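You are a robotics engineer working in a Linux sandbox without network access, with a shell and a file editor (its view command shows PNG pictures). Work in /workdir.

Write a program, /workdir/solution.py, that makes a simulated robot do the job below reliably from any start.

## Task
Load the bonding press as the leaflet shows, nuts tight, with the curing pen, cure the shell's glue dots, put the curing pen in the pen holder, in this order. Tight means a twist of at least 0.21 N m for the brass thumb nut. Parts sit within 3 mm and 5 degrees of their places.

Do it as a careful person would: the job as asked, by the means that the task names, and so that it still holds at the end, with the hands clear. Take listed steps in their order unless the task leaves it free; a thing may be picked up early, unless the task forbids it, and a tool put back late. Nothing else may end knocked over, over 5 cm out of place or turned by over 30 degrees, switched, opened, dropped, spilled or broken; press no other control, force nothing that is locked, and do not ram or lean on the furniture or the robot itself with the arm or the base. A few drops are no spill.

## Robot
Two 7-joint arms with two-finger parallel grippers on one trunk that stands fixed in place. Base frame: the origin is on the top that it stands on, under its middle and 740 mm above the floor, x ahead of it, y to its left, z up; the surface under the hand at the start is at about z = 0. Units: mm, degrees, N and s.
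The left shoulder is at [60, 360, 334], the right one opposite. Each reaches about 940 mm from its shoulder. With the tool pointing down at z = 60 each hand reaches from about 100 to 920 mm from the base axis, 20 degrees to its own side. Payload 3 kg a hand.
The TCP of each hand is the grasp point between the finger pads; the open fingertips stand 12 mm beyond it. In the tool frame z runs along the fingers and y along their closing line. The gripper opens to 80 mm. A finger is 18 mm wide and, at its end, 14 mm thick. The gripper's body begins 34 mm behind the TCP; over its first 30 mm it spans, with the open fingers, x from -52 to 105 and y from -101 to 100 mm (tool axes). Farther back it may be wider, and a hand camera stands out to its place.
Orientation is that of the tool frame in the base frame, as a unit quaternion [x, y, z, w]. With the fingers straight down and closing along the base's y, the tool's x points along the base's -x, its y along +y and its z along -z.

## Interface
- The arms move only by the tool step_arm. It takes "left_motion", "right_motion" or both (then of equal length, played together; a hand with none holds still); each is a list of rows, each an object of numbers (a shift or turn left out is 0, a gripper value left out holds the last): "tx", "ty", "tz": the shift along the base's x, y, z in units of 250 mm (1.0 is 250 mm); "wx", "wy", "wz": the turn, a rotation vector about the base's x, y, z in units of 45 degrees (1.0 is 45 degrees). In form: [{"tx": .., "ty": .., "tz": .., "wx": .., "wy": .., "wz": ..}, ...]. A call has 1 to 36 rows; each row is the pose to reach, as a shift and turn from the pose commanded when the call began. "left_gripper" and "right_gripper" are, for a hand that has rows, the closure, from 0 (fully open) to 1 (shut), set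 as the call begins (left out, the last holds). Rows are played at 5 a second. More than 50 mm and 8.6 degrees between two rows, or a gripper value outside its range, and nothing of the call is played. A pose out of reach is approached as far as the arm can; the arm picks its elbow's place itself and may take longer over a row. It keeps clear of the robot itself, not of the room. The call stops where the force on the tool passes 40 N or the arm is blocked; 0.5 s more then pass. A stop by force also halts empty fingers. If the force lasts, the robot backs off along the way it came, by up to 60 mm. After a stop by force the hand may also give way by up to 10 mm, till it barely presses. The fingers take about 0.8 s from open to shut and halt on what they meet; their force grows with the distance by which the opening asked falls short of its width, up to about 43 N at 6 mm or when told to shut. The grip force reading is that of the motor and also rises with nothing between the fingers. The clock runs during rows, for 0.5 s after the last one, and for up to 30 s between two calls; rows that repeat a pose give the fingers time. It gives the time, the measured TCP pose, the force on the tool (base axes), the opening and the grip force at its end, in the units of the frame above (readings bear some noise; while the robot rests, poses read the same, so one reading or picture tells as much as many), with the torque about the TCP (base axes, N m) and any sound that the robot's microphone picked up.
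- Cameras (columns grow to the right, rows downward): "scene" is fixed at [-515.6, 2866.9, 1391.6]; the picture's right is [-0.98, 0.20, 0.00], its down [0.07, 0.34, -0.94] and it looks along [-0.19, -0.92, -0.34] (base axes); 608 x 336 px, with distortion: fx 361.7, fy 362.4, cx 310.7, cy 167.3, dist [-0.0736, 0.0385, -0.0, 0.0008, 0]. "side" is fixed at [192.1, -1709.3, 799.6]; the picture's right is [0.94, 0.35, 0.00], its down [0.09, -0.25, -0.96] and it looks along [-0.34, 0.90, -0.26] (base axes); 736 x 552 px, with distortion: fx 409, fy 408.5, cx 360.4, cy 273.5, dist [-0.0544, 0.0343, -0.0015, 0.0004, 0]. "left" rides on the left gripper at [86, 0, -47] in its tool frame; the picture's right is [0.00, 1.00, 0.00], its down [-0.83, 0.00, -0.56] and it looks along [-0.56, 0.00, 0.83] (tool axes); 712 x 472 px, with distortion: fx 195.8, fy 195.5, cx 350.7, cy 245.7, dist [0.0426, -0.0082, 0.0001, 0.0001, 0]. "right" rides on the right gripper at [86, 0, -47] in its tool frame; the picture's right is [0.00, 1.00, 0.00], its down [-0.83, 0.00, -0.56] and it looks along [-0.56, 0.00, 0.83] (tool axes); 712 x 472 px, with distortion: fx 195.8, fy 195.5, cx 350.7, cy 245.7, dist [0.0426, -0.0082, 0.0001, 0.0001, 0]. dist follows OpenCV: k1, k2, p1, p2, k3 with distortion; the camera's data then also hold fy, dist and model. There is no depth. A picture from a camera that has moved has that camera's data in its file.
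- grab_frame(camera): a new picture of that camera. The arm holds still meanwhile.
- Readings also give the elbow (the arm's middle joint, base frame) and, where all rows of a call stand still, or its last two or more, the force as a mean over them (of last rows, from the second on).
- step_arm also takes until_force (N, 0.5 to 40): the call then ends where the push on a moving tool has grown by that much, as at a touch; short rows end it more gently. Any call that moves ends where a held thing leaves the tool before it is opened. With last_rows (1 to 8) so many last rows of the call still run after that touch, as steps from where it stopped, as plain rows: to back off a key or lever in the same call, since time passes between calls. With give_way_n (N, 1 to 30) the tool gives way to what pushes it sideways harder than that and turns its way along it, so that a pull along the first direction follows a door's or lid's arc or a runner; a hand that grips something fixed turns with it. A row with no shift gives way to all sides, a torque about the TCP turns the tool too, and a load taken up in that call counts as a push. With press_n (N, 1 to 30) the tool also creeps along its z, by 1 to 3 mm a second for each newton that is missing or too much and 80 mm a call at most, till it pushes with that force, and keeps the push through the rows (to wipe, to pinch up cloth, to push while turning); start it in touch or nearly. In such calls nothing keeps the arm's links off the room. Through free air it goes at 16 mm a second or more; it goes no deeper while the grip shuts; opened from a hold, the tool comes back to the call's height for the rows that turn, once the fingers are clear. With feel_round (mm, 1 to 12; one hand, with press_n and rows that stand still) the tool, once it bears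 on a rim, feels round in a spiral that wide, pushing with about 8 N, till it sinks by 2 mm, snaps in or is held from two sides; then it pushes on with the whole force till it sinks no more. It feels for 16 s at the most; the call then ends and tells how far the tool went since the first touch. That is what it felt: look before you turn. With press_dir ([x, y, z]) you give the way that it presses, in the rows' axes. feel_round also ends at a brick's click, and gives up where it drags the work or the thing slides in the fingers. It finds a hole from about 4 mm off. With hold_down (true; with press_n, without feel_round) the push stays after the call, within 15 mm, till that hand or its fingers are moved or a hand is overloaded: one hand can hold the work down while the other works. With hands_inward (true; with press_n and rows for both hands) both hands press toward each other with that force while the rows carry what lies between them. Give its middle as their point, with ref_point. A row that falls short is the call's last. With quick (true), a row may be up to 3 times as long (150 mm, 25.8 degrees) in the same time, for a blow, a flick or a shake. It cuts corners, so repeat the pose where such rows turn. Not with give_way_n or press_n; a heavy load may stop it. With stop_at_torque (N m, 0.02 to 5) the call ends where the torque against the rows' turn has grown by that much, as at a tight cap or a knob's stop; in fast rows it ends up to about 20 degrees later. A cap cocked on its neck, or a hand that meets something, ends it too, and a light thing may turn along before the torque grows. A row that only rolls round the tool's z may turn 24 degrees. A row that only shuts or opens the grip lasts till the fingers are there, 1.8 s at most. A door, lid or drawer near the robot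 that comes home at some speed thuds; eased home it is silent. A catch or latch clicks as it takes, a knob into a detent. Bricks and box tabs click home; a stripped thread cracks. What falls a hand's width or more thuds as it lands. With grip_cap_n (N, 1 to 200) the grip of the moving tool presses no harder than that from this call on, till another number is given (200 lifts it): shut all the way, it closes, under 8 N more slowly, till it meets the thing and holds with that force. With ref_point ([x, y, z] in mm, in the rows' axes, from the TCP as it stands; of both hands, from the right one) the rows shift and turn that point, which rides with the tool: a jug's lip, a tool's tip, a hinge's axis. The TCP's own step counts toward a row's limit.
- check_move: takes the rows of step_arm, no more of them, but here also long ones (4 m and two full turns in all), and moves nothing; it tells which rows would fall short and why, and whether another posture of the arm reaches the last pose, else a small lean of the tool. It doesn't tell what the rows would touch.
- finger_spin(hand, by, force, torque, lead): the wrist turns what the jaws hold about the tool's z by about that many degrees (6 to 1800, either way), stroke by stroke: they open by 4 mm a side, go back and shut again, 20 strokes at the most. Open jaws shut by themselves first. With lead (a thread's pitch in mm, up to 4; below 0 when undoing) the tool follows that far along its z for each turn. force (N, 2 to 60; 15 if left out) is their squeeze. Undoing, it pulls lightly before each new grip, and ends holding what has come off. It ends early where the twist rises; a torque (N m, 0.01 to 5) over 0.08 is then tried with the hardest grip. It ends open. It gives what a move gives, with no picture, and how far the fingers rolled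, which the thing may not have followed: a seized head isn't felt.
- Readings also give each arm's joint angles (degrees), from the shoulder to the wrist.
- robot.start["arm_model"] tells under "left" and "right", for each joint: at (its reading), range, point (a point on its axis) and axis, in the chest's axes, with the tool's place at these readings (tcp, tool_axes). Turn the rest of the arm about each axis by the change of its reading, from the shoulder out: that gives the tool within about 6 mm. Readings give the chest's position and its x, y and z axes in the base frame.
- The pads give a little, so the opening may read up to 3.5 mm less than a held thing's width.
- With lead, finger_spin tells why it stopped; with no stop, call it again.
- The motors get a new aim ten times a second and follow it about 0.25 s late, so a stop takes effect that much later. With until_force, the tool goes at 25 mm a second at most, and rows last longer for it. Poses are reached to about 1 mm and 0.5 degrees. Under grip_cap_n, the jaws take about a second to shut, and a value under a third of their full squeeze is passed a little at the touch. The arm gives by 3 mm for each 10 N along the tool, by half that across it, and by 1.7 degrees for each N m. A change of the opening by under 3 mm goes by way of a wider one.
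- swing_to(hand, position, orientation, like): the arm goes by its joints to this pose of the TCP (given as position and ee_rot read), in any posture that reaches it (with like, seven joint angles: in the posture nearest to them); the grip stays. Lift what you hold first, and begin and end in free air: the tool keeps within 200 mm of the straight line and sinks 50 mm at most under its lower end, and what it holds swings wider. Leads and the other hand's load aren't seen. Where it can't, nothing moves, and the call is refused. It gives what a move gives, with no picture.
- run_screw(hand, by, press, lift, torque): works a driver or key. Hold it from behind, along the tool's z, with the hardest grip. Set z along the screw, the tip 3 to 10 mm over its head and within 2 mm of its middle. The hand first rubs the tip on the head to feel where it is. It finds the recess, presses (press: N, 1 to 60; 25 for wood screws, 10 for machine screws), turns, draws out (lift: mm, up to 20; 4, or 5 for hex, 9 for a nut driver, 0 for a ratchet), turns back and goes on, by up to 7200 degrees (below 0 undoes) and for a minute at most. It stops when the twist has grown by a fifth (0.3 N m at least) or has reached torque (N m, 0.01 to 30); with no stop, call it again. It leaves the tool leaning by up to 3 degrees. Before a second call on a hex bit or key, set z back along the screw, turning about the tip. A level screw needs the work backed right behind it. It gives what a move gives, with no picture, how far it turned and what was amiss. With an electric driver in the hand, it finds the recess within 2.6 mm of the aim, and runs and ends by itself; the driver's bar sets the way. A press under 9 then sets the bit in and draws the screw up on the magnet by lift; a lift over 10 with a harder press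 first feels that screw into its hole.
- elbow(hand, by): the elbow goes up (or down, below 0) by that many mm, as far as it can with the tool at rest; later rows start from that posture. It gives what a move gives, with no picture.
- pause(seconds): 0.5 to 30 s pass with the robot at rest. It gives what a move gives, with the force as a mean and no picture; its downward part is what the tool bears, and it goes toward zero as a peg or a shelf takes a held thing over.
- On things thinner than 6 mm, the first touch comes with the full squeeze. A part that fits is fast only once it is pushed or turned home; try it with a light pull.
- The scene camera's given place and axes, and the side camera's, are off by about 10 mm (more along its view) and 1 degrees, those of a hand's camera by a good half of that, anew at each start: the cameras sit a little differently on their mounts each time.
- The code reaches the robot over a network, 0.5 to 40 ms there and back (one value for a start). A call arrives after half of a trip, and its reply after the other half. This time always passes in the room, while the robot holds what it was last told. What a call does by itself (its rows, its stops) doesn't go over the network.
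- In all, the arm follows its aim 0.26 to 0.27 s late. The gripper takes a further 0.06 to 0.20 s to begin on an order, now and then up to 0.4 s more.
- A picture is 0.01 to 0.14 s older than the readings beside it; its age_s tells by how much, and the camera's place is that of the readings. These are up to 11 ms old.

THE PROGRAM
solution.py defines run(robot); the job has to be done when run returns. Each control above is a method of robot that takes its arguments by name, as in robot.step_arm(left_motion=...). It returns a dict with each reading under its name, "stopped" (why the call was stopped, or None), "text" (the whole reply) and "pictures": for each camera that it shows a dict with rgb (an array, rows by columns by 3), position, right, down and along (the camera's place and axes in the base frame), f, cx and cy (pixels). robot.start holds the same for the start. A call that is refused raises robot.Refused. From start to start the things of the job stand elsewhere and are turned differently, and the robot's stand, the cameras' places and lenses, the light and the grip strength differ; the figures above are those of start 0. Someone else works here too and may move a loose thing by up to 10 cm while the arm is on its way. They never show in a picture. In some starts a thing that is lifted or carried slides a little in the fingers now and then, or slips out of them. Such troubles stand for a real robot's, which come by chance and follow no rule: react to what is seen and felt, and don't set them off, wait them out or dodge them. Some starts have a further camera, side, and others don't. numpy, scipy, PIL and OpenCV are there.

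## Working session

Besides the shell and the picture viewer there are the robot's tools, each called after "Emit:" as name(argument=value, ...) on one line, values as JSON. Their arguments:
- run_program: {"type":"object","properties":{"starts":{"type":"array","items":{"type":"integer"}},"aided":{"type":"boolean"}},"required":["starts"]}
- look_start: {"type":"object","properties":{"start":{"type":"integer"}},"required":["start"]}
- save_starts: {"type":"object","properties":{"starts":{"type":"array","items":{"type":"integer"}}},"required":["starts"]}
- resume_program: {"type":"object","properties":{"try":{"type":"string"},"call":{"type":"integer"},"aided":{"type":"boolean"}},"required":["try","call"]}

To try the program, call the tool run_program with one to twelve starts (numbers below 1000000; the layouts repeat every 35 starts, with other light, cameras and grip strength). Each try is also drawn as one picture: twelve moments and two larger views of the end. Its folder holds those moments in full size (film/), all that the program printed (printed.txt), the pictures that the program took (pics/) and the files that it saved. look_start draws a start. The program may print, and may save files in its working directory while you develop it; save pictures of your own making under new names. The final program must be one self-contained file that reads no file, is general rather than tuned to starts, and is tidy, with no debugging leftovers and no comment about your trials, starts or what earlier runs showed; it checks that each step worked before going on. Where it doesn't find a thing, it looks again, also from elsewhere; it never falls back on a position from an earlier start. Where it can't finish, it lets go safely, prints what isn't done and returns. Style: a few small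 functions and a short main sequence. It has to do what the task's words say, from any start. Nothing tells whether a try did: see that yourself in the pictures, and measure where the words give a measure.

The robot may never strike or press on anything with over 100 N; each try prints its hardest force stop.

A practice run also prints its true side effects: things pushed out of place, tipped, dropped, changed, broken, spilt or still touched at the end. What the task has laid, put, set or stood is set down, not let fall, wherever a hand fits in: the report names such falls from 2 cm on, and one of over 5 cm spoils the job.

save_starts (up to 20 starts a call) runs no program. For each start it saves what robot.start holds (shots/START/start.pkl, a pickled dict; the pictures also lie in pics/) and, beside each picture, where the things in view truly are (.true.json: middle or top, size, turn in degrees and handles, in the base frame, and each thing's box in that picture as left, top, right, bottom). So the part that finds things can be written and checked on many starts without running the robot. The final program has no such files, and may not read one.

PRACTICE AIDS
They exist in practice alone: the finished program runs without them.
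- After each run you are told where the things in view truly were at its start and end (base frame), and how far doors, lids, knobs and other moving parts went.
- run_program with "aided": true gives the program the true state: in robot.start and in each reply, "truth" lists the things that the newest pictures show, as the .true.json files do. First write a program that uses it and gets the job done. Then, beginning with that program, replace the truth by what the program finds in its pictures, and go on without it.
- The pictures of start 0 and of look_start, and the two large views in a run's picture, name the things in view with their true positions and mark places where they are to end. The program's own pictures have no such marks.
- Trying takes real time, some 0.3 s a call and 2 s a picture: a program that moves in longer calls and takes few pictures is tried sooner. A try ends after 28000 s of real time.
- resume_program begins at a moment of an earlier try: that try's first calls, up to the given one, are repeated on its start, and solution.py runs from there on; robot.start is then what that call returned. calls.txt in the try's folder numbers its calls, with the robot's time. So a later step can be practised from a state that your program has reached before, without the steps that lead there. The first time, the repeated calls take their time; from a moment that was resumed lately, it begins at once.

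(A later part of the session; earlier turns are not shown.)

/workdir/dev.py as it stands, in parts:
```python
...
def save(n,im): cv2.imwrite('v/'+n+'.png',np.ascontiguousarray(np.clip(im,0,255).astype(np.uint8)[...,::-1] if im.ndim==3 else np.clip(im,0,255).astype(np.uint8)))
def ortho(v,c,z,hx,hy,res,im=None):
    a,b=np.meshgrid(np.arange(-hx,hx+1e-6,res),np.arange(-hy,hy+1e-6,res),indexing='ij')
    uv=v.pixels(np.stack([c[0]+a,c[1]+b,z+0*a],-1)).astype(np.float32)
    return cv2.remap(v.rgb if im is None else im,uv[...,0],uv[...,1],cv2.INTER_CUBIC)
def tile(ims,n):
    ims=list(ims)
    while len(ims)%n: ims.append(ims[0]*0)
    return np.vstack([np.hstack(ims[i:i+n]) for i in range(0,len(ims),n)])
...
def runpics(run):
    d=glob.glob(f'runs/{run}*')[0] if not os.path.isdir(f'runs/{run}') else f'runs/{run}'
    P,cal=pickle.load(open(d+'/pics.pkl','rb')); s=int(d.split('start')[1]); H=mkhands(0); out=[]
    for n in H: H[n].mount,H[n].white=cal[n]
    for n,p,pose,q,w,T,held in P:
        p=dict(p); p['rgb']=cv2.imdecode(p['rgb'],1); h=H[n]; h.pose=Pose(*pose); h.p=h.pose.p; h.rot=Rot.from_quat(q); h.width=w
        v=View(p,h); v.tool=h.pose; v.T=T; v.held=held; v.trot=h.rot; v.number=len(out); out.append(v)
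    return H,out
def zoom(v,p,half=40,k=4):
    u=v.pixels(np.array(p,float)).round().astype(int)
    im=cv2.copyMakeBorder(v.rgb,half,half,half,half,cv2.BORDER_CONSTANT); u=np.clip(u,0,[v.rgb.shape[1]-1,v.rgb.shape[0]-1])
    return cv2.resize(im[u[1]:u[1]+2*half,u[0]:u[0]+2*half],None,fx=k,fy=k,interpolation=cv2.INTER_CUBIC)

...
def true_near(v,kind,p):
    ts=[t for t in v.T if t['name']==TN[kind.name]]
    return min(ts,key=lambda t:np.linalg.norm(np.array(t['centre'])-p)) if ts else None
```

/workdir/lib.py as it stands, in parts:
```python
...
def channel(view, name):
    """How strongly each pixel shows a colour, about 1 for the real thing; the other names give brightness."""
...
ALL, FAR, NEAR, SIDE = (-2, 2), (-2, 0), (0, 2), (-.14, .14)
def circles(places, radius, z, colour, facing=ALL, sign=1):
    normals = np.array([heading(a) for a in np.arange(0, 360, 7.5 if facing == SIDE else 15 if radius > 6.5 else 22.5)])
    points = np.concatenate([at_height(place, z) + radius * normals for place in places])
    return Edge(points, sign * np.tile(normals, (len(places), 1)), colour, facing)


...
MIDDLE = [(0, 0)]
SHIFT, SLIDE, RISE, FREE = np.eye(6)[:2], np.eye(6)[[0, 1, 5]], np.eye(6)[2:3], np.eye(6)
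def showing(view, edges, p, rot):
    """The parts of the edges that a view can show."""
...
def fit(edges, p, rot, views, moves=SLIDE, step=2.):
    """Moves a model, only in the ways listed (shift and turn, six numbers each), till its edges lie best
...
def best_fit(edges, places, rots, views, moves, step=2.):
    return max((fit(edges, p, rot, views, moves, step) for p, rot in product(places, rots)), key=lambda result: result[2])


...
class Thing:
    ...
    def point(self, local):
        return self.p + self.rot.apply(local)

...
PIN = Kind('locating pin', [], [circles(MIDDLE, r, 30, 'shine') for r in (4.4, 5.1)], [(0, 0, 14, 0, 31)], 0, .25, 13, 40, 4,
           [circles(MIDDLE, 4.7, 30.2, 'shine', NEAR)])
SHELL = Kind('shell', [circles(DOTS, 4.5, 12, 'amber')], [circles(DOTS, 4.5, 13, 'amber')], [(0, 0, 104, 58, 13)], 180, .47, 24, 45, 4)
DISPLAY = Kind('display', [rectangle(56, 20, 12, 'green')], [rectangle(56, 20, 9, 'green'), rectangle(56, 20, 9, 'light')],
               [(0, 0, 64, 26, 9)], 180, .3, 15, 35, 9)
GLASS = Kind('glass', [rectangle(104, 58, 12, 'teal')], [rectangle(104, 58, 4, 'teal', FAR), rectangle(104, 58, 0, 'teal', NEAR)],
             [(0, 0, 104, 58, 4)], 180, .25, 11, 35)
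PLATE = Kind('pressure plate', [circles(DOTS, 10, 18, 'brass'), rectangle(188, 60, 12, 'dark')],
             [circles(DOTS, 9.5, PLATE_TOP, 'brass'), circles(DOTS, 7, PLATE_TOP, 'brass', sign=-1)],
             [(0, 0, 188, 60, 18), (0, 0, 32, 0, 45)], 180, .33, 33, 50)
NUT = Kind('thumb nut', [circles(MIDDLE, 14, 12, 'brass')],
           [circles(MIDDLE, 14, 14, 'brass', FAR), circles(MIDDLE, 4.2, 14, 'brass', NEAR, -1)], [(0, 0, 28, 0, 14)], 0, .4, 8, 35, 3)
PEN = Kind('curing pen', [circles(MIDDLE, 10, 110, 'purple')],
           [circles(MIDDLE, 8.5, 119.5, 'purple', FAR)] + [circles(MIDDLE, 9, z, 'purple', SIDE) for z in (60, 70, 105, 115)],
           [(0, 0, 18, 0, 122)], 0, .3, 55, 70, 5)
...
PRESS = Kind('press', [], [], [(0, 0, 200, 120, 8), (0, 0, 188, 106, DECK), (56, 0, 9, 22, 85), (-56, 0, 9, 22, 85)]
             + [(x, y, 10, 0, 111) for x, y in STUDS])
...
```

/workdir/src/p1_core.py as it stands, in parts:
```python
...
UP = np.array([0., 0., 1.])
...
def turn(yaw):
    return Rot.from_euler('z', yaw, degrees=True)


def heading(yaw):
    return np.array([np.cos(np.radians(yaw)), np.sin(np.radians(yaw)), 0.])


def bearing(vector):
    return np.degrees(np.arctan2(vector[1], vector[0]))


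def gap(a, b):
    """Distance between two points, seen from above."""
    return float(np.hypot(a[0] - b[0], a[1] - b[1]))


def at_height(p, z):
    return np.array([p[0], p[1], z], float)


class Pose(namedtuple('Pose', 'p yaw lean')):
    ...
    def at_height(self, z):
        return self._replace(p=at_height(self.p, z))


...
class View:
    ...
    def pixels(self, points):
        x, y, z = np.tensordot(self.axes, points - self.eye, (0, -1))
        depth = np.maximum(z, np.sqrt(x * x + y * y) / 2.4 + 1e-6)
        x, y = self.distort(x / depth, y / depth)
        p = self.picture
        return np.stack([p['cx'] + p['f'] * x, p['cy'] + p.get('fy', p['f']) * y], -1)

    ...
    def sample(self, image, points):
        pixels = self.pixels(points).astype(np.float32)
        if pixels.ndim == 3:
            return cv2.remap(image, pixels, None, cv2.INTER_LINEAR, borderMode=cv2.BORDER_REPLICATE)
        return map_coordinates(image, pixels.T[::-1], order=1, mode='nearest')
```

View /workdir/v/a.png

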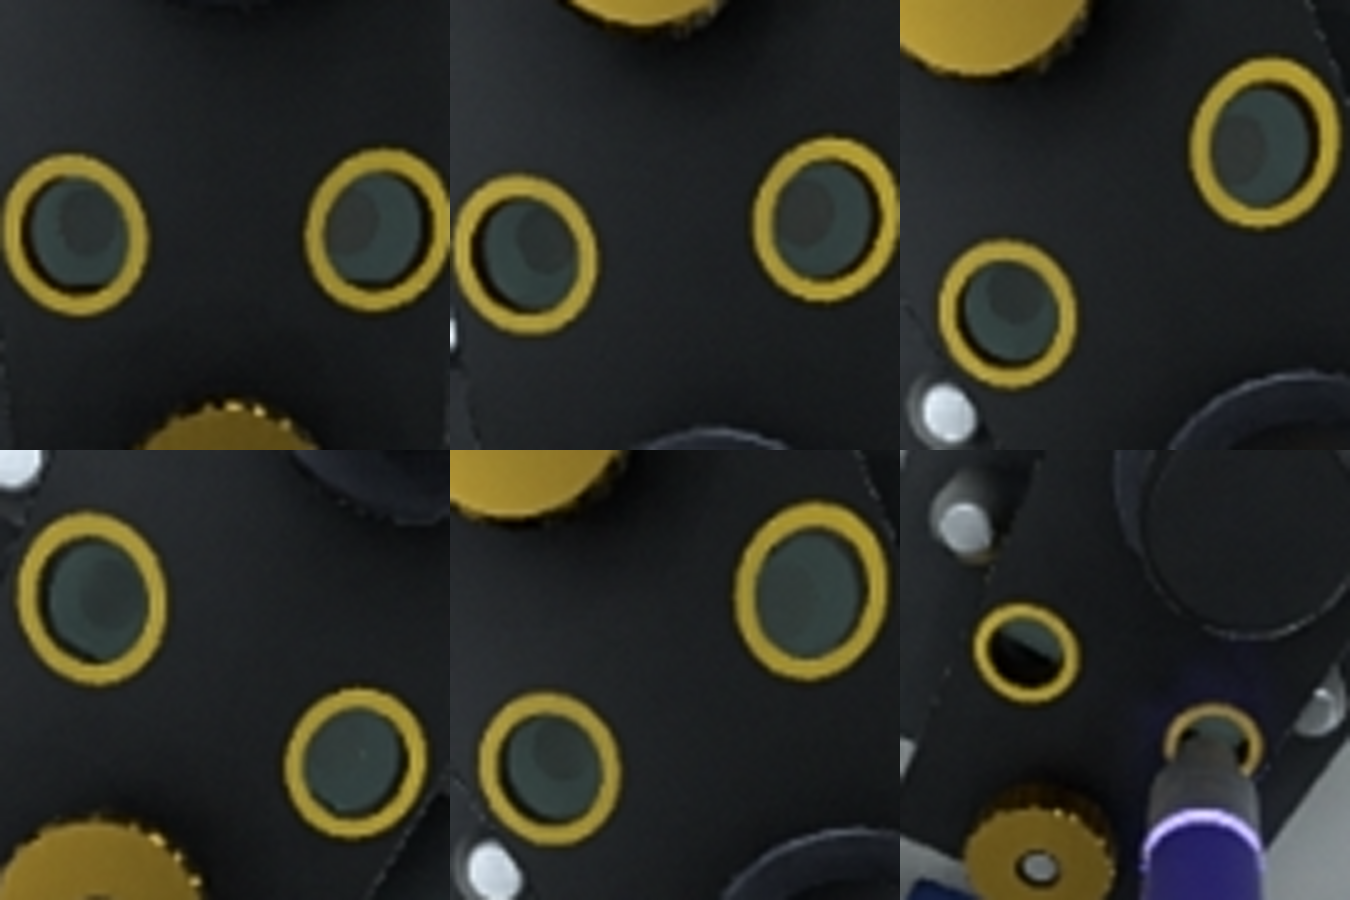

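```bash
cd /workdir; python -u - <<E
from dev import *
H1,V1=runpics('028_start1')
P=Thing(PRESS,np.array([275.4,50.7,0]),turn(90))
ims=[]
for k,x in ((72,45),(73,-45),(75,-45),(87,45),(88,-45)):
    v=V1[k]
    for y in (19,-19):
        c=P.point([x,y,77])
        o=ortho(v,c,77,10,10,.1)
        w=v.hand.white
        r=np.hypot(*np.meshgrid(np.arange(-100,101),np.arange(-100,101)))/10
        print(k,y,o[r<2.5].mean(0), np.median(o[(r>5)&(r<6.5)],0), 'ratio',np.log((o[r<2.5].mean(0)/w)[0]/(o[r<2.5].mean(0)/w)[1]).round(3),np.log((np.median(o[(r>5)&(r<6.5)],0)/w)[0]/(np.median(o[(r>5)&(r<6.5)],0)/w)[1]).round(3))
        ims.append(np.vstack([o*3, np.repeat((128+600*(np.log(o[...,0].clip(1)/o[...,1].clip(1))+.2))[...,None],3,2)]))
save('a',tile(ims,5))
print([t for t in V1[88].T if 'shell' in t['name']])
print([t for t in V1[73].T if 'shell' in t['name']])
E
```

```text
72 19 [48.12 52.69 50.78] [51.68 64.82 60.55] ratio -0.037 -0.173
72 -19 [43.76 50.23 50.1 ] [52.82 64.44 59.86] ratio -0.084 -0.145
73 19 [48.19 52.16 50.38] [51.14 63.85 61.27] ratio -0.025 -0.168
73 -19 [43.8  49.63 48.23] [52.84 65.87 61.11] ratio -0.071 -0.167
75 19 [49.01 53.71 51.98] [52.15 65.02 62.2 ] ratio -0.038 -0.167
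75 -19 [43.23 49.11 47.97] [52.25 65.   62.04] ratio -0.074 -0.165
87 19 [50.51 60.43 58.83] [51.92 64.65 61.78] ratio -0.125 -0.166
87 -19 [42.97 51.15 50.36] [52.32 65.05 60.92] ratio -0.12 -0.164
88 19 [49.31 58.77 56.25] [51.78 64.71 61.19] ratio -0.122 -0.169
88 -19 [45.31 53.41 51.32] [52.8  65.18 60.3 ] ratio -0.111 -0.157
[{'name': 'grey cover shell', 'centre': [276.0, 49.0, 70.0], 'size': [104.0, 58.0, 13.0], 'yaw': -90.0, 'tilt': 0, 'foot_top_z': [64.0, 77.0]}]
[{'name': 'grey cover shell', 'centre': [276.0, 49.0, 70.0], 'size': [104.0, 58.0, 13.0], 'yaw': -90.0, 'tilt': 0, 'foot_top_z': [64.0, 77.0]}]
```

View /workdir/v/a.png

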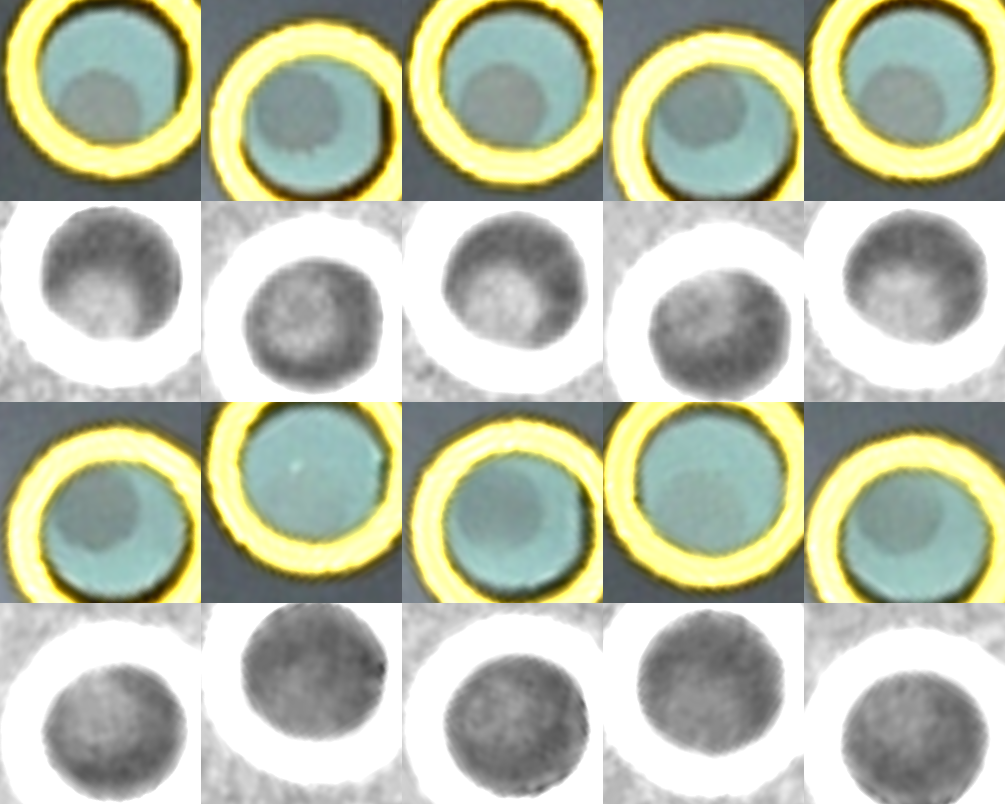

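```bash
cd /workdir; python -u - <<E
from dev import *
H1,V1=runpics('028_start1')
ims=[]
for k in (77,79,81,83,85,76):
    v=V1[k]; t=true_near(v,PEN,v.tool.p); c=np.array([*t['centre'][:2],t['foot_top_z'][0]])
    im=zoom(v,c+[0,0,100],75,3); u0=v.pixels(c+[0,0,100]).round()
    for e in showing(v,PEN.edges,c,turn(0)):
        for q in v.pixels(c+e.points): cv2.circle(im,tuple(((q-u0+75+.5)*3).astype(int)),1,(255,255,0),-1)
    ims.append(im)
    print(k,t['centre'],t['tilt'],[ (round(f[0][2]-c[2],1),round(float(f[2]),2)) for f in [fit(PEN.edges,c-UP*s,turn(0),[v],RISE,1.) for s in (0,4,8)]])
save('a',tile(ims,3))
E
./lg 028_start1 "load locating" 190 | head -70
```

```text
77 [259.0, 96.0, 239.0] 0 [(np.float64(2.4), 0.57), (np.float64(-2.2), 0.51), (np.float64(-7.5), 0.47)]
79 [294.0, 95.0, 239.0] 0 [(np.float64(1.5), 0.48), (np.float64(-3.1), 0.45), (np.float64(-9.8), 0.4)]
81 [297.0, 4.0, 239.0] 0 [(np.float64(1.5), 0.57), (np.float64(-3.4), 0.5), (np.float64(-8.8), 0.49)]
83 [258.0, 6.0, 241.0] 0 [(np.float64(-0.1), 0.52), (np.float64(-2.9), 0.51), (np.float64(-7.0), 0.47)]
85 [389.0, -321.0, 140.0] 0 [(np.float64(-2.6), 0.55), (np.float64(-2.6), 0.55), (np.float64(-8.0), 0.45)]
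76 [390.0, -320.0, 67.0] 0 [(np.float64(0.4), 0.75), (np.float64(0.4), 0.75), (np.float64(0.4), 0.75)]
   83 load pin
   83  choose <pin [407.7  36.5   0. ] s0.96 m0.89> [<pin [238.9  86.8  54. ]>] [  ]
   83   -> [l w30 (407.7,36.5,24.0 y-165 l10)->(238.9,86.8,78.0 y-120 l10)] 
  120    find_near pin [407.7  36.5   0. ]
  133      -> [<pin [408.   36.6   0. ] s0.91 m0.84>] 
  133      -> [] 
  133      -> [] 
  133      -> [] 
  133      -> [] 
  133      -> [] 
  133      -> [] 
  133      -> [] 
  133      -> [] 
  133      -> [] 
  133    !! recheck the pin is not where it was
  133   !! take the pin is not where it was
  133  !! load the pin is not where it was
  133 load pin
  133  choose <pin [408.   36.6   0. ] s0.91 m0.84> [<pin [238.9  86.8  54. ]>] [  ]
  133   -> [l w30 (408.0,36.6,24.0 y-165 l10)->(238.9,86.8,78.0 y-120 l10)] 
  142    ->  <pin [408.   36.6   0. ] s0.91 m0.84>TRUE[407.0, 36.0, 16.0] y-37.0 t0 z[0.0, 31.0]
  156   ->  width 13.0
  159    ->  #27 w13.0 held [-4.8  0.  23.5] centre [238.3  86.2 108.6] TRUE[238.0, 85.0, 109.0] y9.0 t0 z[93.0, 124.0]
  166   STOP l (239.5,87.5,86.5 y-120 l10) F [-0.4, 0.0, 0.1] 4 :  
  166    ->  #28 w13.0 held [-4.8  0.  23.5] centre [239.3  86.9  78. ] TRUE[239.0, 87.0, 78.0] y9.0 t0 z[62.0, 93.0]
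  172   STOP l (238.5,86.8,77.9 y-119 l10) F [0.9, 0.0, 0.2] 5  sank
  172   -> True (238.5,86.8,77.9 y-119 l10) F[0.9, 0.0, 0.2]
  175   -> <pin [239.   86.3  54. ] s0.93 m0.00> off [ 0.1 -0.5  0. ] TRUE[238.0, 86.0, 70.0] y9.0 t0 z[54.0, 85.0]
  175  choose <pin [322.6 180.    0. ] s0.86 m0.89> [<pin [311.9  86.7  54. ]>] [  ]
  185   -> [r w30 (322.6,180.0,24.0 y90 l10)->(238.8,14.8,78.0 y120 l10)] 
  197    ->  <pin [322.2 180.2   0. ] s0.86 m0.89>TRUE[322.0, 180.0, 16.0] y-106.0 t0 z[0.0, 31.0]
  209   ->  width 13.0
  211    ->  #31 w13.0 held [-5.4 -0.  29.8] centre [238.6  16.  103.4] TRUE[239.0, 15.0, 109.0] y-77.0 t1 z[94.0, 125.0]
  218   STOP r (238.7,14.5,86.7 y120 l10) F [-0.2, 0.5, -0.4] 6 :  
  218   -> True (238.7,14.5,86.7 y120 l10) F[-0.2, 0.5, -0.4]
  221   -> <pin [238.5  14.   54. ] s0.98 m0.00> off [-0.4 -0.8  0. ] TRUE[239.0, 14.0, 70.0] y-76.0 t0 z[54.0, 85.0]
  221  choose <pin [354.4 214.6   0. ] s0.88 m0.89> [<pin [311.9  86.7  54. ]>] [  ]
  221   -> [r w30 (354.4,214.6,24.0 y105 l10)->(311.8,14.7,78.0 y60 l10)] 
  227    find_near pin [354.4 214.6   0. ]
  251      -> [<pin [354.1 215.1   0. ] s0.91 m0.89>] 
  251      -> [<pin [325.2  33.7  64. ] s0.26 m0.49>] 
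  251      -> [] 
  251      -> [] 
  251      -> [] 
  251      -> [] 
  251      -> [<pin [223.2 -20.6  64. ] y97.7 s0.55 m2.68>] 
  251      -> [] 
  251      -> [] 
  251      -> [] 
  251    !! recheck the pin is not where it was
  251   !! take the pin is not where it was
  251  !! load the pin is not where it was
  251 load pin
  251  choose <pin [354.1 215.1   0. ] s0.91 m0.89> [<pin [311.9  86.7  54. ]>] [  ]
  251   -> [l w30 (354.1,215.1,24.0 y-75 l10)->(311.9,86.7,78.0 y-60 l10)] 
  259    ->  <pin [354.2 214.7   0. ] s0.91 m0.89>TRUE[354.0, 215.0, 16.0] y-32.0 t0 z[0.0, 31.0]
  273   ->  width 13.0
  275    ->  #38 w13.0 held [-4.1  0.  24.5] centre [314.6  85.8 110.6] TRUE[314.0, 86.0, 111.0] y-18.0 t0 z[95.0, 126.0]
  281   STOP l (311.3,86.6,78.6 y-60 l10) F [-0.1, -0.4, 0.3] 7 :  
  281   -> True (311.3,86.6,78.6 y-60 l10) F[-0.1, -0.4, 0.3]
  284   -> <pin [311.3  87.2  54. ] s0.98 m0.00> off [-0.6  0.5  0. ] TRUE[311.0, 87.0, 70.0] y-18.0 t0 z[54.0, 85.0]
  284  choose <pin [ 335.7 -148.     0. ] s0.73 m0.80> [<pin [311.8  14.7  54. ]>] [  ]
  284   -> [l w30 (335.7,-148.0,24.0 y-105 l10)->(311.8,14.7,78.0 y0 l10)] 
  290    ->  <pin [ 335.7 -147.9    0. ] s0.73 m0.80>TRUE[335.0, -148.0, 16.0] y178.0 t0 z[0.0, 31.0]
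  300   ->  width 13.1
  305    ->  #41 w13.1 held [-4.2  0.  23.7] centre [312.3  14.  110.4] TRUE[312.0, 14.0, 110.0] y-77.0 t1 z[95.0, 126.0]
  311   STOP l (312.2,14.7,86.4 y0 l10) F [-0.3, 0.0, 0.2] 4 :  
  311    ->  #42 w13.1 held [-4.4  0.  25.1] centre [312.3  14.7  76.4] TRUE[312.0, 15.0, 78.0] y-77.0 t0 z[62.0, 93.0]
  318   STOP l (311.5,13.4,78.3 y0 l10) F [-0.4, 2.0, 0.8] 5  sank
  318   -> True (311.5,13.4,78.3 y0 l10) F[-0.4, 2.0, 0.8]
```

View /workdir/v/a.png

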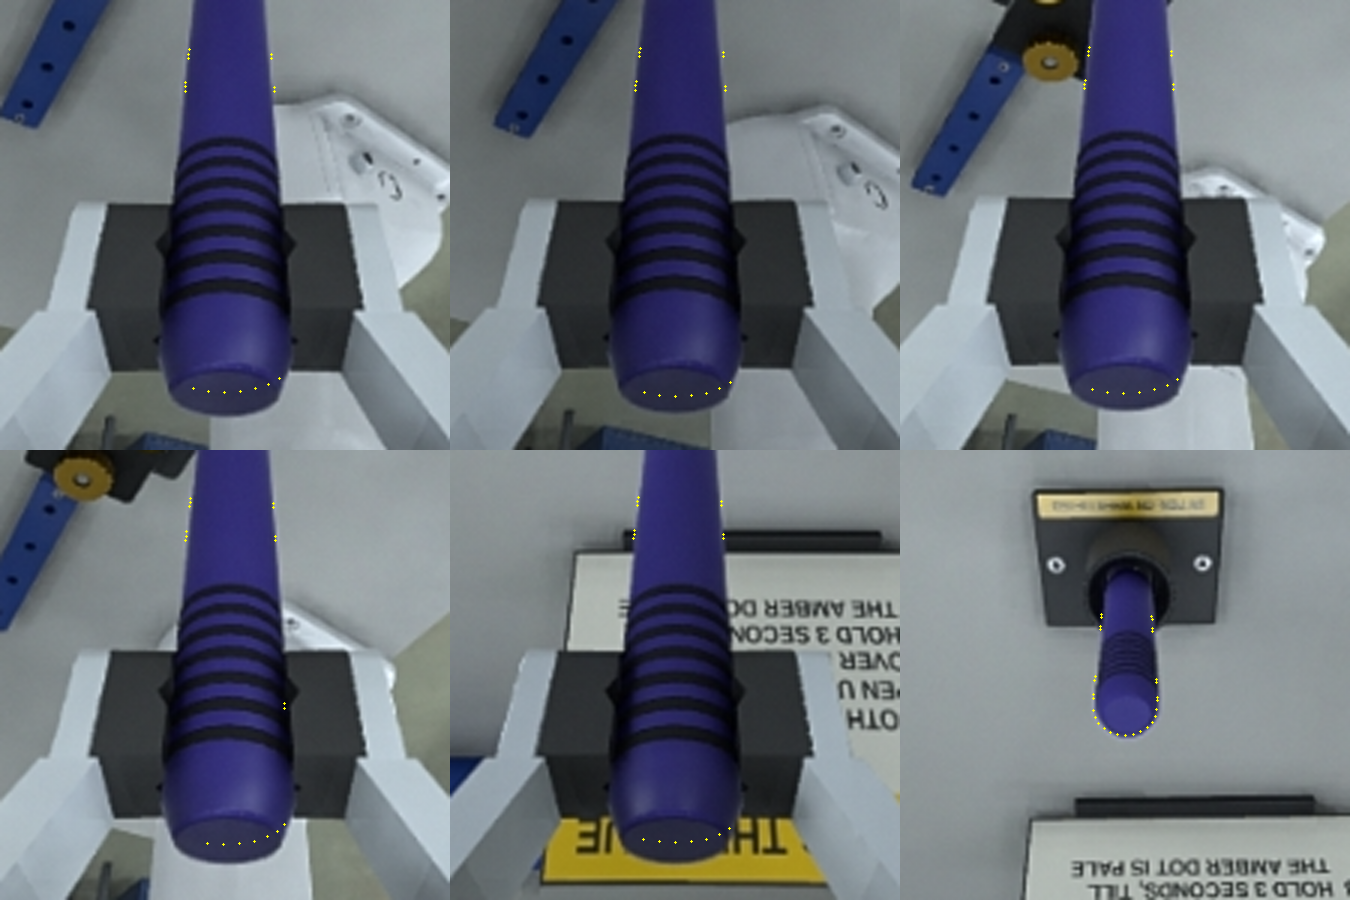

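```bash
cd /workdir; python -u - <<E
from dev import *
H1,V1=runpics('028_start1')
ims=[]
for k in (22,26,30,33,37,40,27,31,38,41,28,42):
    v=V1[k]; t=true_near(v,PIN,v.tool.p-UP*(0 if v.held else 100)); c=np.array([*t['centre'][:2],t['foot_top_z'][0]],float)
    im=zoom(v,c+[0,0,25],30,5); u0=v.pixels(c+[0,0,25]).round()
    E=PIN.close if v.held else PIN.edges
    for e in showing(v,E,c,turn(0)):
        for q in v.pixels(c+e.points): cv2.circle(im,tuple(((q-u0+30+.5)*5).astype(int)),1,(255,0,0),-1)
    ims.append(im)
    print(k,t['centre'],t['tilt'],[ (f[0]-c,round(float(f[2]),2)) for f in [fit(E,c-UP*s,turn(0),[v],RISE if v.held else SHIFT,1. if v.held else 2.) for s in ((0,4,8) if v.held else (0,))]])
save('b',tile(ims,4))
E
```

```text
22 [407.0, 36.0, 16.0] 0 [(array([0.25, 0.12, 0.  ]), 0.41)]
26 [407.0, 36.0, 16.0] 0 [(array([0.12, 0.12, 0.  ]), 0.35)]
30 [322.0, 180.0, 16.0] 0 [(array([0.25, 0.12, 0.  ]), 0.75)]
33 [354.0, 215.0, 16.0] 0 [(array([-0.5 , -0.12,  0.  ]), 0.43)]
37 [354.0, 215.0, 16.0] 0 [(array([ 0.12, -0.25,  0.  ]), 0.95)]
40 [335.0, -148.0, 16.0] 0 [(array([0.75, 0.12, 0.  ]), 0.61)]
27 [238.0, 85.0, 109.0] 0 [(array([0.  , 0.  , 0.25]), 0.96), (array([0.  , 0.  , 0.25]), 0.96), (array([ 0.  ,  0.  , -6.38]), 0.25)]
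31 [239.0, 15.0, 109.0] 1 [(array([0.  , 0.  , 0.12]), 0.77), (array([ 0.  ,  0.  , -3.38]), 0.58), (array([ 0.,  0., -5.]), 0.57)]
38 [314.0, 86.0, 111.0] 0 [(array([0.  , 0.  , 0.38]), 0.82), (array([0.  , 0.  , 0.38]), 0.82), (array([ 0. ,  0. , -7.5]), 0.56)]
41 [312.0, 14.0, 110.0] 1 [(array([ 0.  ,  0.  , -1.25]), 0.85), (array([ 0.  ,  0.  , -1.25]), 0.85), (array([ 0.  ,  0.  , -5.62]), 0.69)]
28 [239.0, 87.0, 78.0] 0 [(array([0.  , 0.  , 0.62]), 0.83), (array([0.  , 0.  , 0.62]), 0.83), (array([ 0.,  0., -5.]), 0.24)]
42 [312.0, 15.0, 78.0] 0 [(array([ 0.  ,  0.  , -0.88]), 0.87), (array([ 0.  ,  0.  , -0.88]), 0.87), (array([ 0. ,  0. , -5.5]), 0.64)]
```

View /workdir/v/b.png

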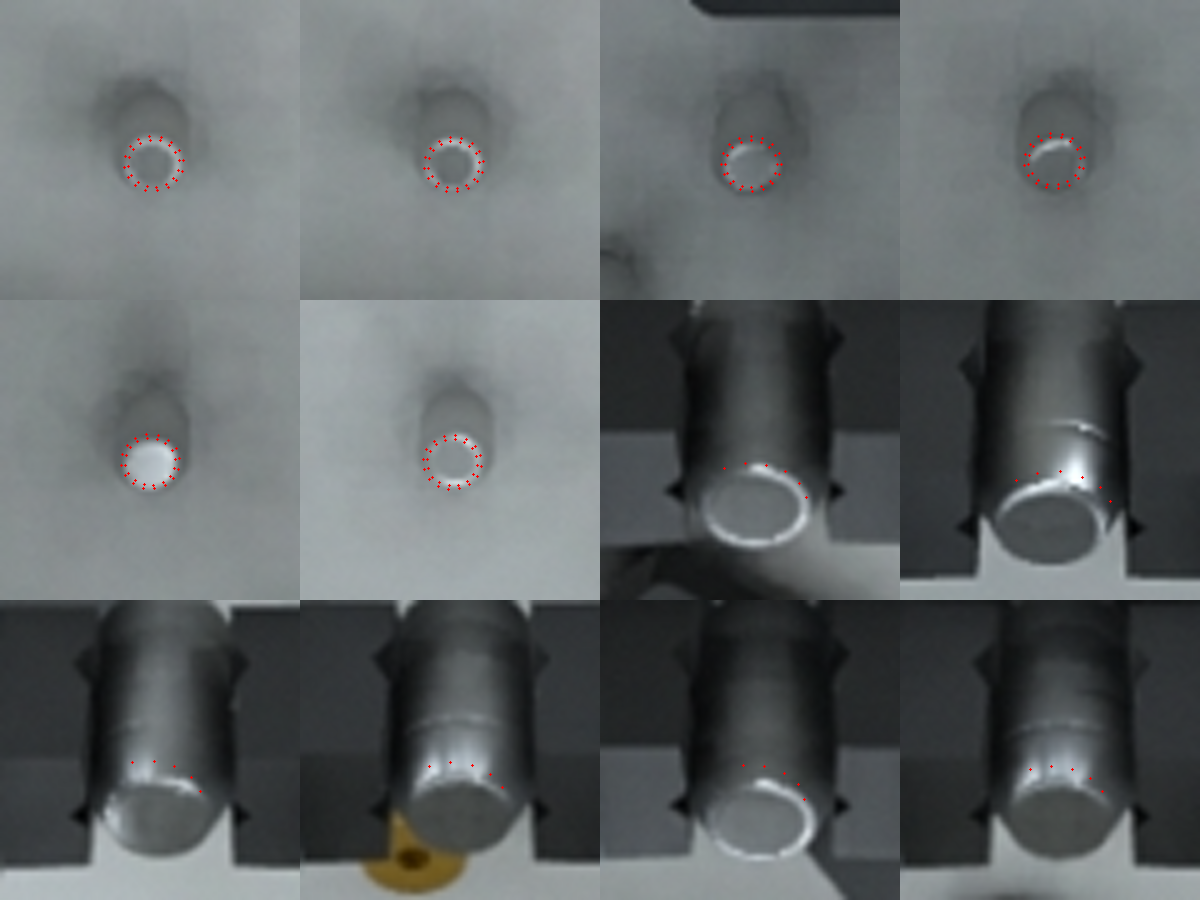

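```bash
cd /workdir; ls runs/*/pics.pkl; python -u - <<E
from dev import *
H1,V1=runpics('028_start1')
for k,p in ((22,(407.7,36.5)),(33,(354.4,214.6))):
    for st in (2.,1.): print(k,st,fit(PIN.edges,at_height(p,0),turn(0),[V1[k]],SHIFT,st)[::2])
# stripe profile
for k in (77,81,85):
    v=V1[k]; t=true_near(v,PEN,v.tool.p); c=at_height(v.tool.p,v.tool.p[2]-111)
    n=heading(bearing(v.eye-c)); z=np.arange(70,122,.25)
    pr=v.sample(channel(v,'purple'),c+9*n+z[:,None]*UP); d=np.diff((pr>.5*np.percentile(pr,90))*1)
    print(k,v.tool.p[2]-t['foot_top_z'][0],z[:-1][d<0],z[:-1][d>0],np.percentile(pr,[10,90]))
E
```

```text
runs/019_start2/pics.pkl
runs/020_start2/pics.pkl
runs/021_start1/pics.pkl
runs/021_start5/pics.pkl
runs/022_start5/pics.pkl
runs/023_start10/pics.pkl
runs/023_start14/pics.pkl
runs/023_start17/pics.pkl
runs/024_start2/pics.pkl
runs/025_start2/pics.pkl
runs/026_start2/pics.pkl
runs/027_start2/pics.pkl
runs/028_start1/pics.pkl
runs/028_start5/pics.pkl
22 2.0 (array([413.45,  38.38,   0.  ]), np.float32(0.31973886))
22 1.0 (array([407.2 ,  36.12,   0.  ]), np.float32(0.40831906))
33 2.0 (array([354.9, 209.1,   0. ]), np.float32(0.30119783))
33 1.0 (array([353.52, 214.85,   0.  ]), np.float32(0.4307167))
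77 110.39999999999998 [ 89.75  93.75  97.75 101.5  105.75 109.5  113.5 ] [ 91.25  95.25  99.25 103.5  107.5  111.5  115.25] [0.57 1.91]
81 110.0 [ 89.5   93.5   97.5  101.25 105.25 109.25 113.25] [ 91.  95.  99. 103. 107. 111. 115.] [0.58 1.96]
85 110.0 [ 89.5   93.5   97.5  101.25 105.25 109.25 113.25] [ 91.25  95.    99.   103.25 107.25 111.   115.  ] [0.47 1.63]
```

```bash
cd /workdir; cat > t_inhand.py <<'E'
from dev import *
import sys
def data(kind,runs=None):
    out=[]
    for d in sorted(glob.glob('runs/*/pics.pkl')):
        r=d.split('/')[1]
        if runs and not any(r.startswith(x) for x in runs): continue
        try: H,V=runpics(r)
        except Exception as e: continue
        for v in V:
            if v.held and v.held[0]==kind.name and v.T:
                load=Thing(kind,v.tool.p+v.trot.apply(v.held[1]),v.trot*Rot.from_quat(v.held[2]))
                t=true_near(v,kind,load.p+UP*kind.solids[0][4]/2)
                if t and gap(t['centre'],load.p)<6:
                    hgt=max(s[4] for s in kind.solids)
                    z=sum(t['foot_top_z'])/2-hgt/2
                    out.append((r,v,load,z))
    return out
def test(D,edges,slips,step=1.):
    res=[]
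    for r,v,load,z in D:
        row=[]
        for true_slip in (0,3,7):
            p0=at_height(load.p,z+true_slip)
            p,_,s=best_fit(edges,[p0-x*UP for x in slips],[load.rot],[v],RISE,step)
            row.append((p[2]-z,s))
        res.append(row)
    return np.array(res)
E
python -u - <<E
from t_inhand import *
D=data(PIN); print(len(D),Counter(d[0] for d in D))
def U(e): return e._replace(signed=False)
M={'now':PIN.close,
 'far':[U(circles(MIDDLE,4.6,30.6,'shine',FAR))],
 'far+near':[U(circles(MIDDLE,4.6,30.6,'shine',FAR)),circles(MIDDLE,4.7,30.2,'shine',NEAR)],
 'all unsigned':[U(circles(MIDDLE,4.6,30.6,'shine'))],
 'far+near31':[U(circles(MIDDLE,4.5,31,'shine',FAR)),circles(MIDDLE,4.5,31,'shine',NEAR)],
 'light':[U(circles(MIDDLE,4.6,30.6,'light',FAR)),circles(MIDDLE,4.7,30.2,'light',NEAR)],
}
for n,e in M.items():
    R=test(D,e,(0,3,6,9)); err=R[:,:,0]
    print(n,'median',np.median(err).round(2),'bad>2',(abs(err)>2).mean(0),'max',abs(err).max(),'score',np.percentile(R[:,0,1],[0,10,50]))
E
```

```text
42 Counter({'020_start2': 10, '025_start2': 8, '028_start1': 6, '028_start5': 5, '019_start2': 4, '026_start2': 4, '021_start1': 3, '022_start5': 2})
now median 0.0 bad>2 [0.07 0.07 0.1 ] max 8.875 score [0.33 0.53 0.9 ]
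far median 0.38 bad>2 [0.07 0.07 0.02] max 6.25 score [0.48 0.64 0.91]
far+near median 0.12 bad>2 [0.12 0.12 0.07] max 7.375 score [0.42 0.66 0.81]
all unsigned median 0.25 bad>2 [0.05 0.02 0.02] max 3.125 score [0.66 0.76 0.84]
far+near31 median -0.62 bad>2 [0.21 0.24 0.21] max 8.875 score [0.45 0.6  0.78]
light median 0.25 bad>2 [0.07 0.07 0.05] max 6.25 score [0.23 0.33 0.43]
```

```bash
cd /workdir; python -u - <<E
from t_inhand import *
D=data(PIN)
def U(e): return e._replace(signed=False)
for r,z in ((4.6,30.6),(4.4,30.6),(4.4,31),(4.8,30.6),(4.8,30.2),(4.6,31),(4.2,31)):
    R=test(D,[U(circles(MIDDLE,r,z,'shine'))],(0,3,6,9)); err=R[:,:,0]
    print(r,z,'median',np.median(err).round(2),'bad>1.5',(abs(err)>1.5).mean(0),'max',abs(err).max(),'score',np.percentile(R[:,0,1],[0,10,50]))
for K in (NUT,SHELL,GLASS,DISPLAY,PLATE):
    D=data(K); R=test(D,K.close or K.edges,(0,4,8)); print(K.name,len(D),R[:,0,0],R[:,2,0],R[:,0,1])
D=data(PEN); print(len(D))
def stripes():
    out=[]
    for z in 89.5+4*np.arange(7):
        for s in (-1,1):
            e=circles(MIDDLE,9,z+.85*s,'purple',(.007,2)); out.append(e._replace(normals=e.normals*.01-s*UP))
    return out
for n,e in {'dark':[circles(MIDDLE,7,122,'dark',FAR)],'dark2':[circles(MIDDLE,7,122,'dark',FAR),circles(MIDDLE,8.5,120,'dark',FAR)],'uns':[U(circles(MIDDLE,7,122,'light',FAR))],'stripes':stripes()}.items():
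    R=test(D,e,(0,4,8)); print(n,R[:,0,0],R[:,1,0],R[:,2,0],R[:,0,1])
E
```

```text
4.6 30.6 median 0.25 bad>1.5 [0.14 0.12 0.12] max 3.125 score [0.66 0.76 0.84]
4.4 30.6 median 0.5 bad>1.5 [0.14 0.17 0.17] max 3.0 score [0.66 0.73 0.84]
4.4 31 median 0.06 bad>1.5 [0.14 0.17 0.12] max 6.125 score [0.66 0.73 0.83]
4.8 30.6 median 0.25 bad>1.5 [0.02 0.02 0.02] max 3.125 score [0.66 0.73 0.85]
4.8 30.2 median 0.62 bad>1.5 [0.02 0.02 0.02] max 2.75 score [0.65 0.73 0.85]
4.6 31 median 0.0 bad>1.5 [0.12 0.12 0.1 ] max 3.5 score [0.66 0.76 0.84]
4.2 31 median 0.12 bad>1.5 [0.17 0.17 0.1 ] max 6.25 score [0.68 0.73 0.81]
thumb nut 13 [ 0.    0.12  0.    0.    0.5   0.25 -0.12  0.   -0.38  0.25  0.38  0.5   0.38] [ 0.    0.12  0.    0.    0.5   0.25 -0.25  0.   -0.25  0.25  0.38  0.5   0.38] [0.41 0.43 0.49 0.46 0.43 0.47 0.27 0.25 0.43 0.52 0.24 0.31 0.28]
shell 7 [ 0.75  0.12 -0.88 -0.62 -0.62 -0.5   0.5 ] [ 0.75  0.25 -0.88 -0.62 -0.88 -0.62  0.75] [0.54 0.54 0.49 0.58 0.52 0.53 0.52]
glass 40 [  0.62   0.88   0.62  -9.88  -3.38   5.88  -0.62 -10.62 -12.   -13.   -12.25   6.62  -6.38   9.    -6.12   7.38   2.38   7.     1.5    0.38   0.5   -2.12
  -2.62 -11.38  -5.12  -4.   -12.12  -2.12  -4.5    0.38  -2.5   -1.75   8.62  -3.88  -6.   -12.5    7.12  -0.5    0.88   0.12] [ 0.75  0.88  0.62 12.88 13.   11.75 12.88 10.75  9.12  9.    9.75  9.5   9.    9.    9.12  7.38  7.    7.    1.5   0.62 10.12 10.62  8.75 11.12 10.75  9.38
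 10.88 11.   11.12  0.38 13.12 10.75  8.62 10.62  9.25 10.5   7.12  6.75  0.88  0.12] [0.36 0.3  0.37 0.02 0.02 0.06 0.02 0.01 0.05 0.01 0.02 0.03 0.05 0.15 0.08 0.15 0.06 0.17 0.16 0.27 0.01 0.01 0.02 0.01 0.02 0.03 0.02 0.02 0.02 0.4  0.02
 0.01 0.04 0.01 0.02 0.04 0.04 0.03 0.33 0.5 ]
display 5 [-0.62 -0.62  0.    0.12  0.38] [-0.62 -0.5   0.    0.12  0.38] [0.28 0.28 0.26 0.26 0.28]
pressure plate 6 [0.25 0.75 1.12 0.75 0.   0.25] [0.12 0.38 1.12 0.75 0.   0.25] [0.8  0.65 0.69 0.69 0.66 0.62]
9
dark [ 0.5   0.5  -0.62 -0.38 -0.12 -0.38  0.   -0.25 -0.12] [ 0.5   0.5  -0.62 -0.38 -0.12 -0.38  0.   -0.25 -0.12] [ 0.5   0.5  -0.62 -0.38 -0.12 -0.38  0.   -0.25 -0.12] [0.8  0.85 0.61 0.84 0.88 0.89 0.92 0.9  0.58]
dark2 [ 0.5   0.5  -0.62 -0.25 -0.12 -0.25  0.12 -0.25 -0.12] [ 0.5   0.5  -0.62 -0.25 -0.12 -0.25  0.12 -0.25 -0.12] [ 0.5   0.5  -0.62 -0.38 -0.12 -0.25  0.12 -0.25 -0.12] [0.52 0.57 0.41 0.56 0.57 0.6  0.62 0.6  0.34]
uns [ 0.5   0.5  -0.62 -0.38 -0.12 -0.38  0.   -0.25 -0.12] [ 0.5   0.5  -0.62 -0.38 -0.12 -0.38  0.   -0.25 -0.12] [ 0.5   0.5  -0.62 -0.38 -0.12 -0.38  0.   -0.25 -0.12] [0.8  0.85 0.61 0.84 0.88 0.89 0.92 0.9  0.57]
stripes [ 0.38  0.38 -0.62 -0.5  -0.25 -0.5  -0.12 -0.38 -0.25] [ 0.38  0.38 -0.62 -0.5  -0.25 -0.5  -0.12 -0.38 -0.25] [ 0.38  0.38 -0.62 -0.5  -0.25 -0.5  -0.12 -0.38 -0.25] [0.79 0.76 0.73 0.75 0.8  0.73 0.81 0.73 0.74]
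```

```bash
cd /workdir; python -u - <<E
from t_inhand import *
D=data(GLASS); print([(d[0],d[1].number,round(d[1].width),round(d[3])) for d in D])
def U(e): return e._replace(signed=False)
res={}
for d in sorted(glob.glob('runs/*/pics.pkl')):
    H,V=runpics(d.split('/')[1])
    for a,v in zip(V,V[1:]):
        if a.held and a.held[0]==PIN.name and not v.held and v.T:
            t=true_near(v,PIN,v.tool.p-60*UP)
            if t and t['foot_top_z'][0]==54:
                c=at_height(t['centre'],54)
                for n,e in (('close',PIN.close),('edges',PIN.edges),('uns',[U(circles(MIDDLE,4.8,30.6,'shine'))])):
                    p,_,s=fit(e,c+[.7,-.7,0],turn(0),[v],SHIFT,1.)
                    # an empty hole / other place
                    s0=fit(e,c+[20,0,0],turn(0),[v],SHIFT,1.)[2]
                    res.setdefault(n,[]).append((gap(p,c),s,s0))
for n,r in res.items(): print(n,np.array(r).T)
E
```

```text
Traceback (most recent call last):
  File "<stdin>", line 2, in <module>
AttributeError: 'View' object has no attribute 'width'
```

```bash
cd /workdir; python -u - <<E
from t_inhand import *
D=data(GLASS); print([(d[0],d[1].number,round(d[3])) for d in D])
def U(e): return e._replace(signed=False)
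res={}
for d in sorted(glob.glob('runs/*/pics.pkl')):
    H,V=runpics(d.split('/')[1])
    for a,v in zip(V,V[1:]):
        if a.held and a.held[0]==PIN.name and not v.held and v.T:
            t=true_near(v,PIN,v.tool.p-60*UP)
            if t and t['foot_top_z'][0]==54:
                c=at_height(t['centre'],54)
                for n,e in (('close',PIN.close),('edges',PIN.edges),('uns',[U(circles(MIDDLE,4.8,30.6,'shine'))])):
                    p,_,s=fit(e,c+[.7,-.7,0],turn(0),[v],SHIFT,1.)
                    s0=fit(e,c+[20,0,0],turn(0),[v],SHIFT,1.)[2]
                    res.setdefault(n,[]).append((gap(p,c),s,s0))
for n,r in res.items(): print(n,np.array(r).T)
E
```

```text
[('020_start2', 70, 30), ('020_start2', 71, 113), ('027_start2', 13, 112), ('027_start2', 14, 86), ('027_start2', 15, 87), ('027_start2', 16, 108), ('027_start2', 17, 86), ('027_start2', 18, 84), ('027_start2', 19, 110), ('027_start2', 20, 84), ('027_start2', 21, 86), ('027_start2', 22, 38), ('027_start2', 23, 8), ('027_start2', 24, 8), ('027_start2', 25, 34), ('027_start2', 26, 7), ('027_start2', 27, 7), ('027_start2', 28, 37), ('027_start2', 29, 1), ('027_start2', 31, 112), ('027_start2', 32, 84), ('027_start2', 33, 84), ('027_start2', 34, 110), ('027_start2', 35, 84), ('027_start2', 36, 84), ('027_start2', 37, 110), ('027_start2', 38, 84), ('027_start2', 39, 84), ('027_start2', 40, 32), ('027_start2', 42, 112), ('027_start2', 43, 84), ('027_start2', 44, 86), ('027_start2', 45, 110), ('027_start2', 46, 84), ('027_start2', 47, 85), ('027_start2', 48, 110), ('027_start2', 49, 83), ('027_start2', 50, 78), ('028_start1', 55, 112), ('028_start5', 49, 114)]
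close [[0.65 1.19 0.38 0.25 0.42 0.76 2.05 0.49 0.83 0.43 0.92 0.86 0.98 0.33 0.89 0.99 0.72 0.09 0.55 0.27 0.8  1.72 0.73 1.49 1.43]
 [0.92 0.99 0.91 0.98 0.99 0.98 0.92 0.99 0.99 0.9  0.99 0.99 0.99 0.9  0.99 0.98 0.99 0.93 0.98 0.98 0.99 0.96 0.98 0.98 0.98]
 [0.   0.49 0.   0.5  0.03 0.   0.   0.09 0.   0.   0.07 0.   0.03 0.   0.05 0.18 0.   0.   0.   0.07 0.03 0.   0.   0.1  0.35]]
edges [[0.33 0.95 0.7  0.21 0.97 1.84 1.73 0.83 1.4  0.18 0.99 1.7  1.54 0.45 0.93 0.56 1.33 0.38 1.08 0.33 0.46 1.54 1.98 1.3  1.21]
 [0.94 0.98 0.94 0.98 0.76 0.41 0.92 0.99 0.37 0.94 0.99 0.43 0.73 0.94 0.99 0.85 0.38 0.88 0.93 0.98 0.92 0.91 0.37 0.98 0.98]
 [0.   0.04 0.   0.3  0.03 0.   0.   0.04 0.   0.   0.04 0.   0.02 0.   0.3  0.08 0.   0.   0.   0.05 0.02 0.   0.   0.28 0.39]]
uns [[0.72 1.18 0.28 0.18 1.56 0.76 0.58 0.56 0.95 0.59 0.92 0.95 1.98 0.49 0.71 0.21 1.16 0.27 0.58 0.19 0.82 1.51 1.28 1.56 1.48]
 [0.95 0.99 0.95 0.99 0.79 0.87 0.94 0.99 0.87 0.95 0.99 0.87 0.76 0.94 0.99 0.92 0.85 0.96 0.98 0.99 0.95 0.97 0.85 0.99 0.99]
 [0.   0.63 0.   0.35 0.03 0.   0.04 0.34 0.   0.   0.05 0.   0.04 0.   0.35 0.09 0.   0.   0.   0.06 0.03 0.   0.   0.34 0.3 ]]
```

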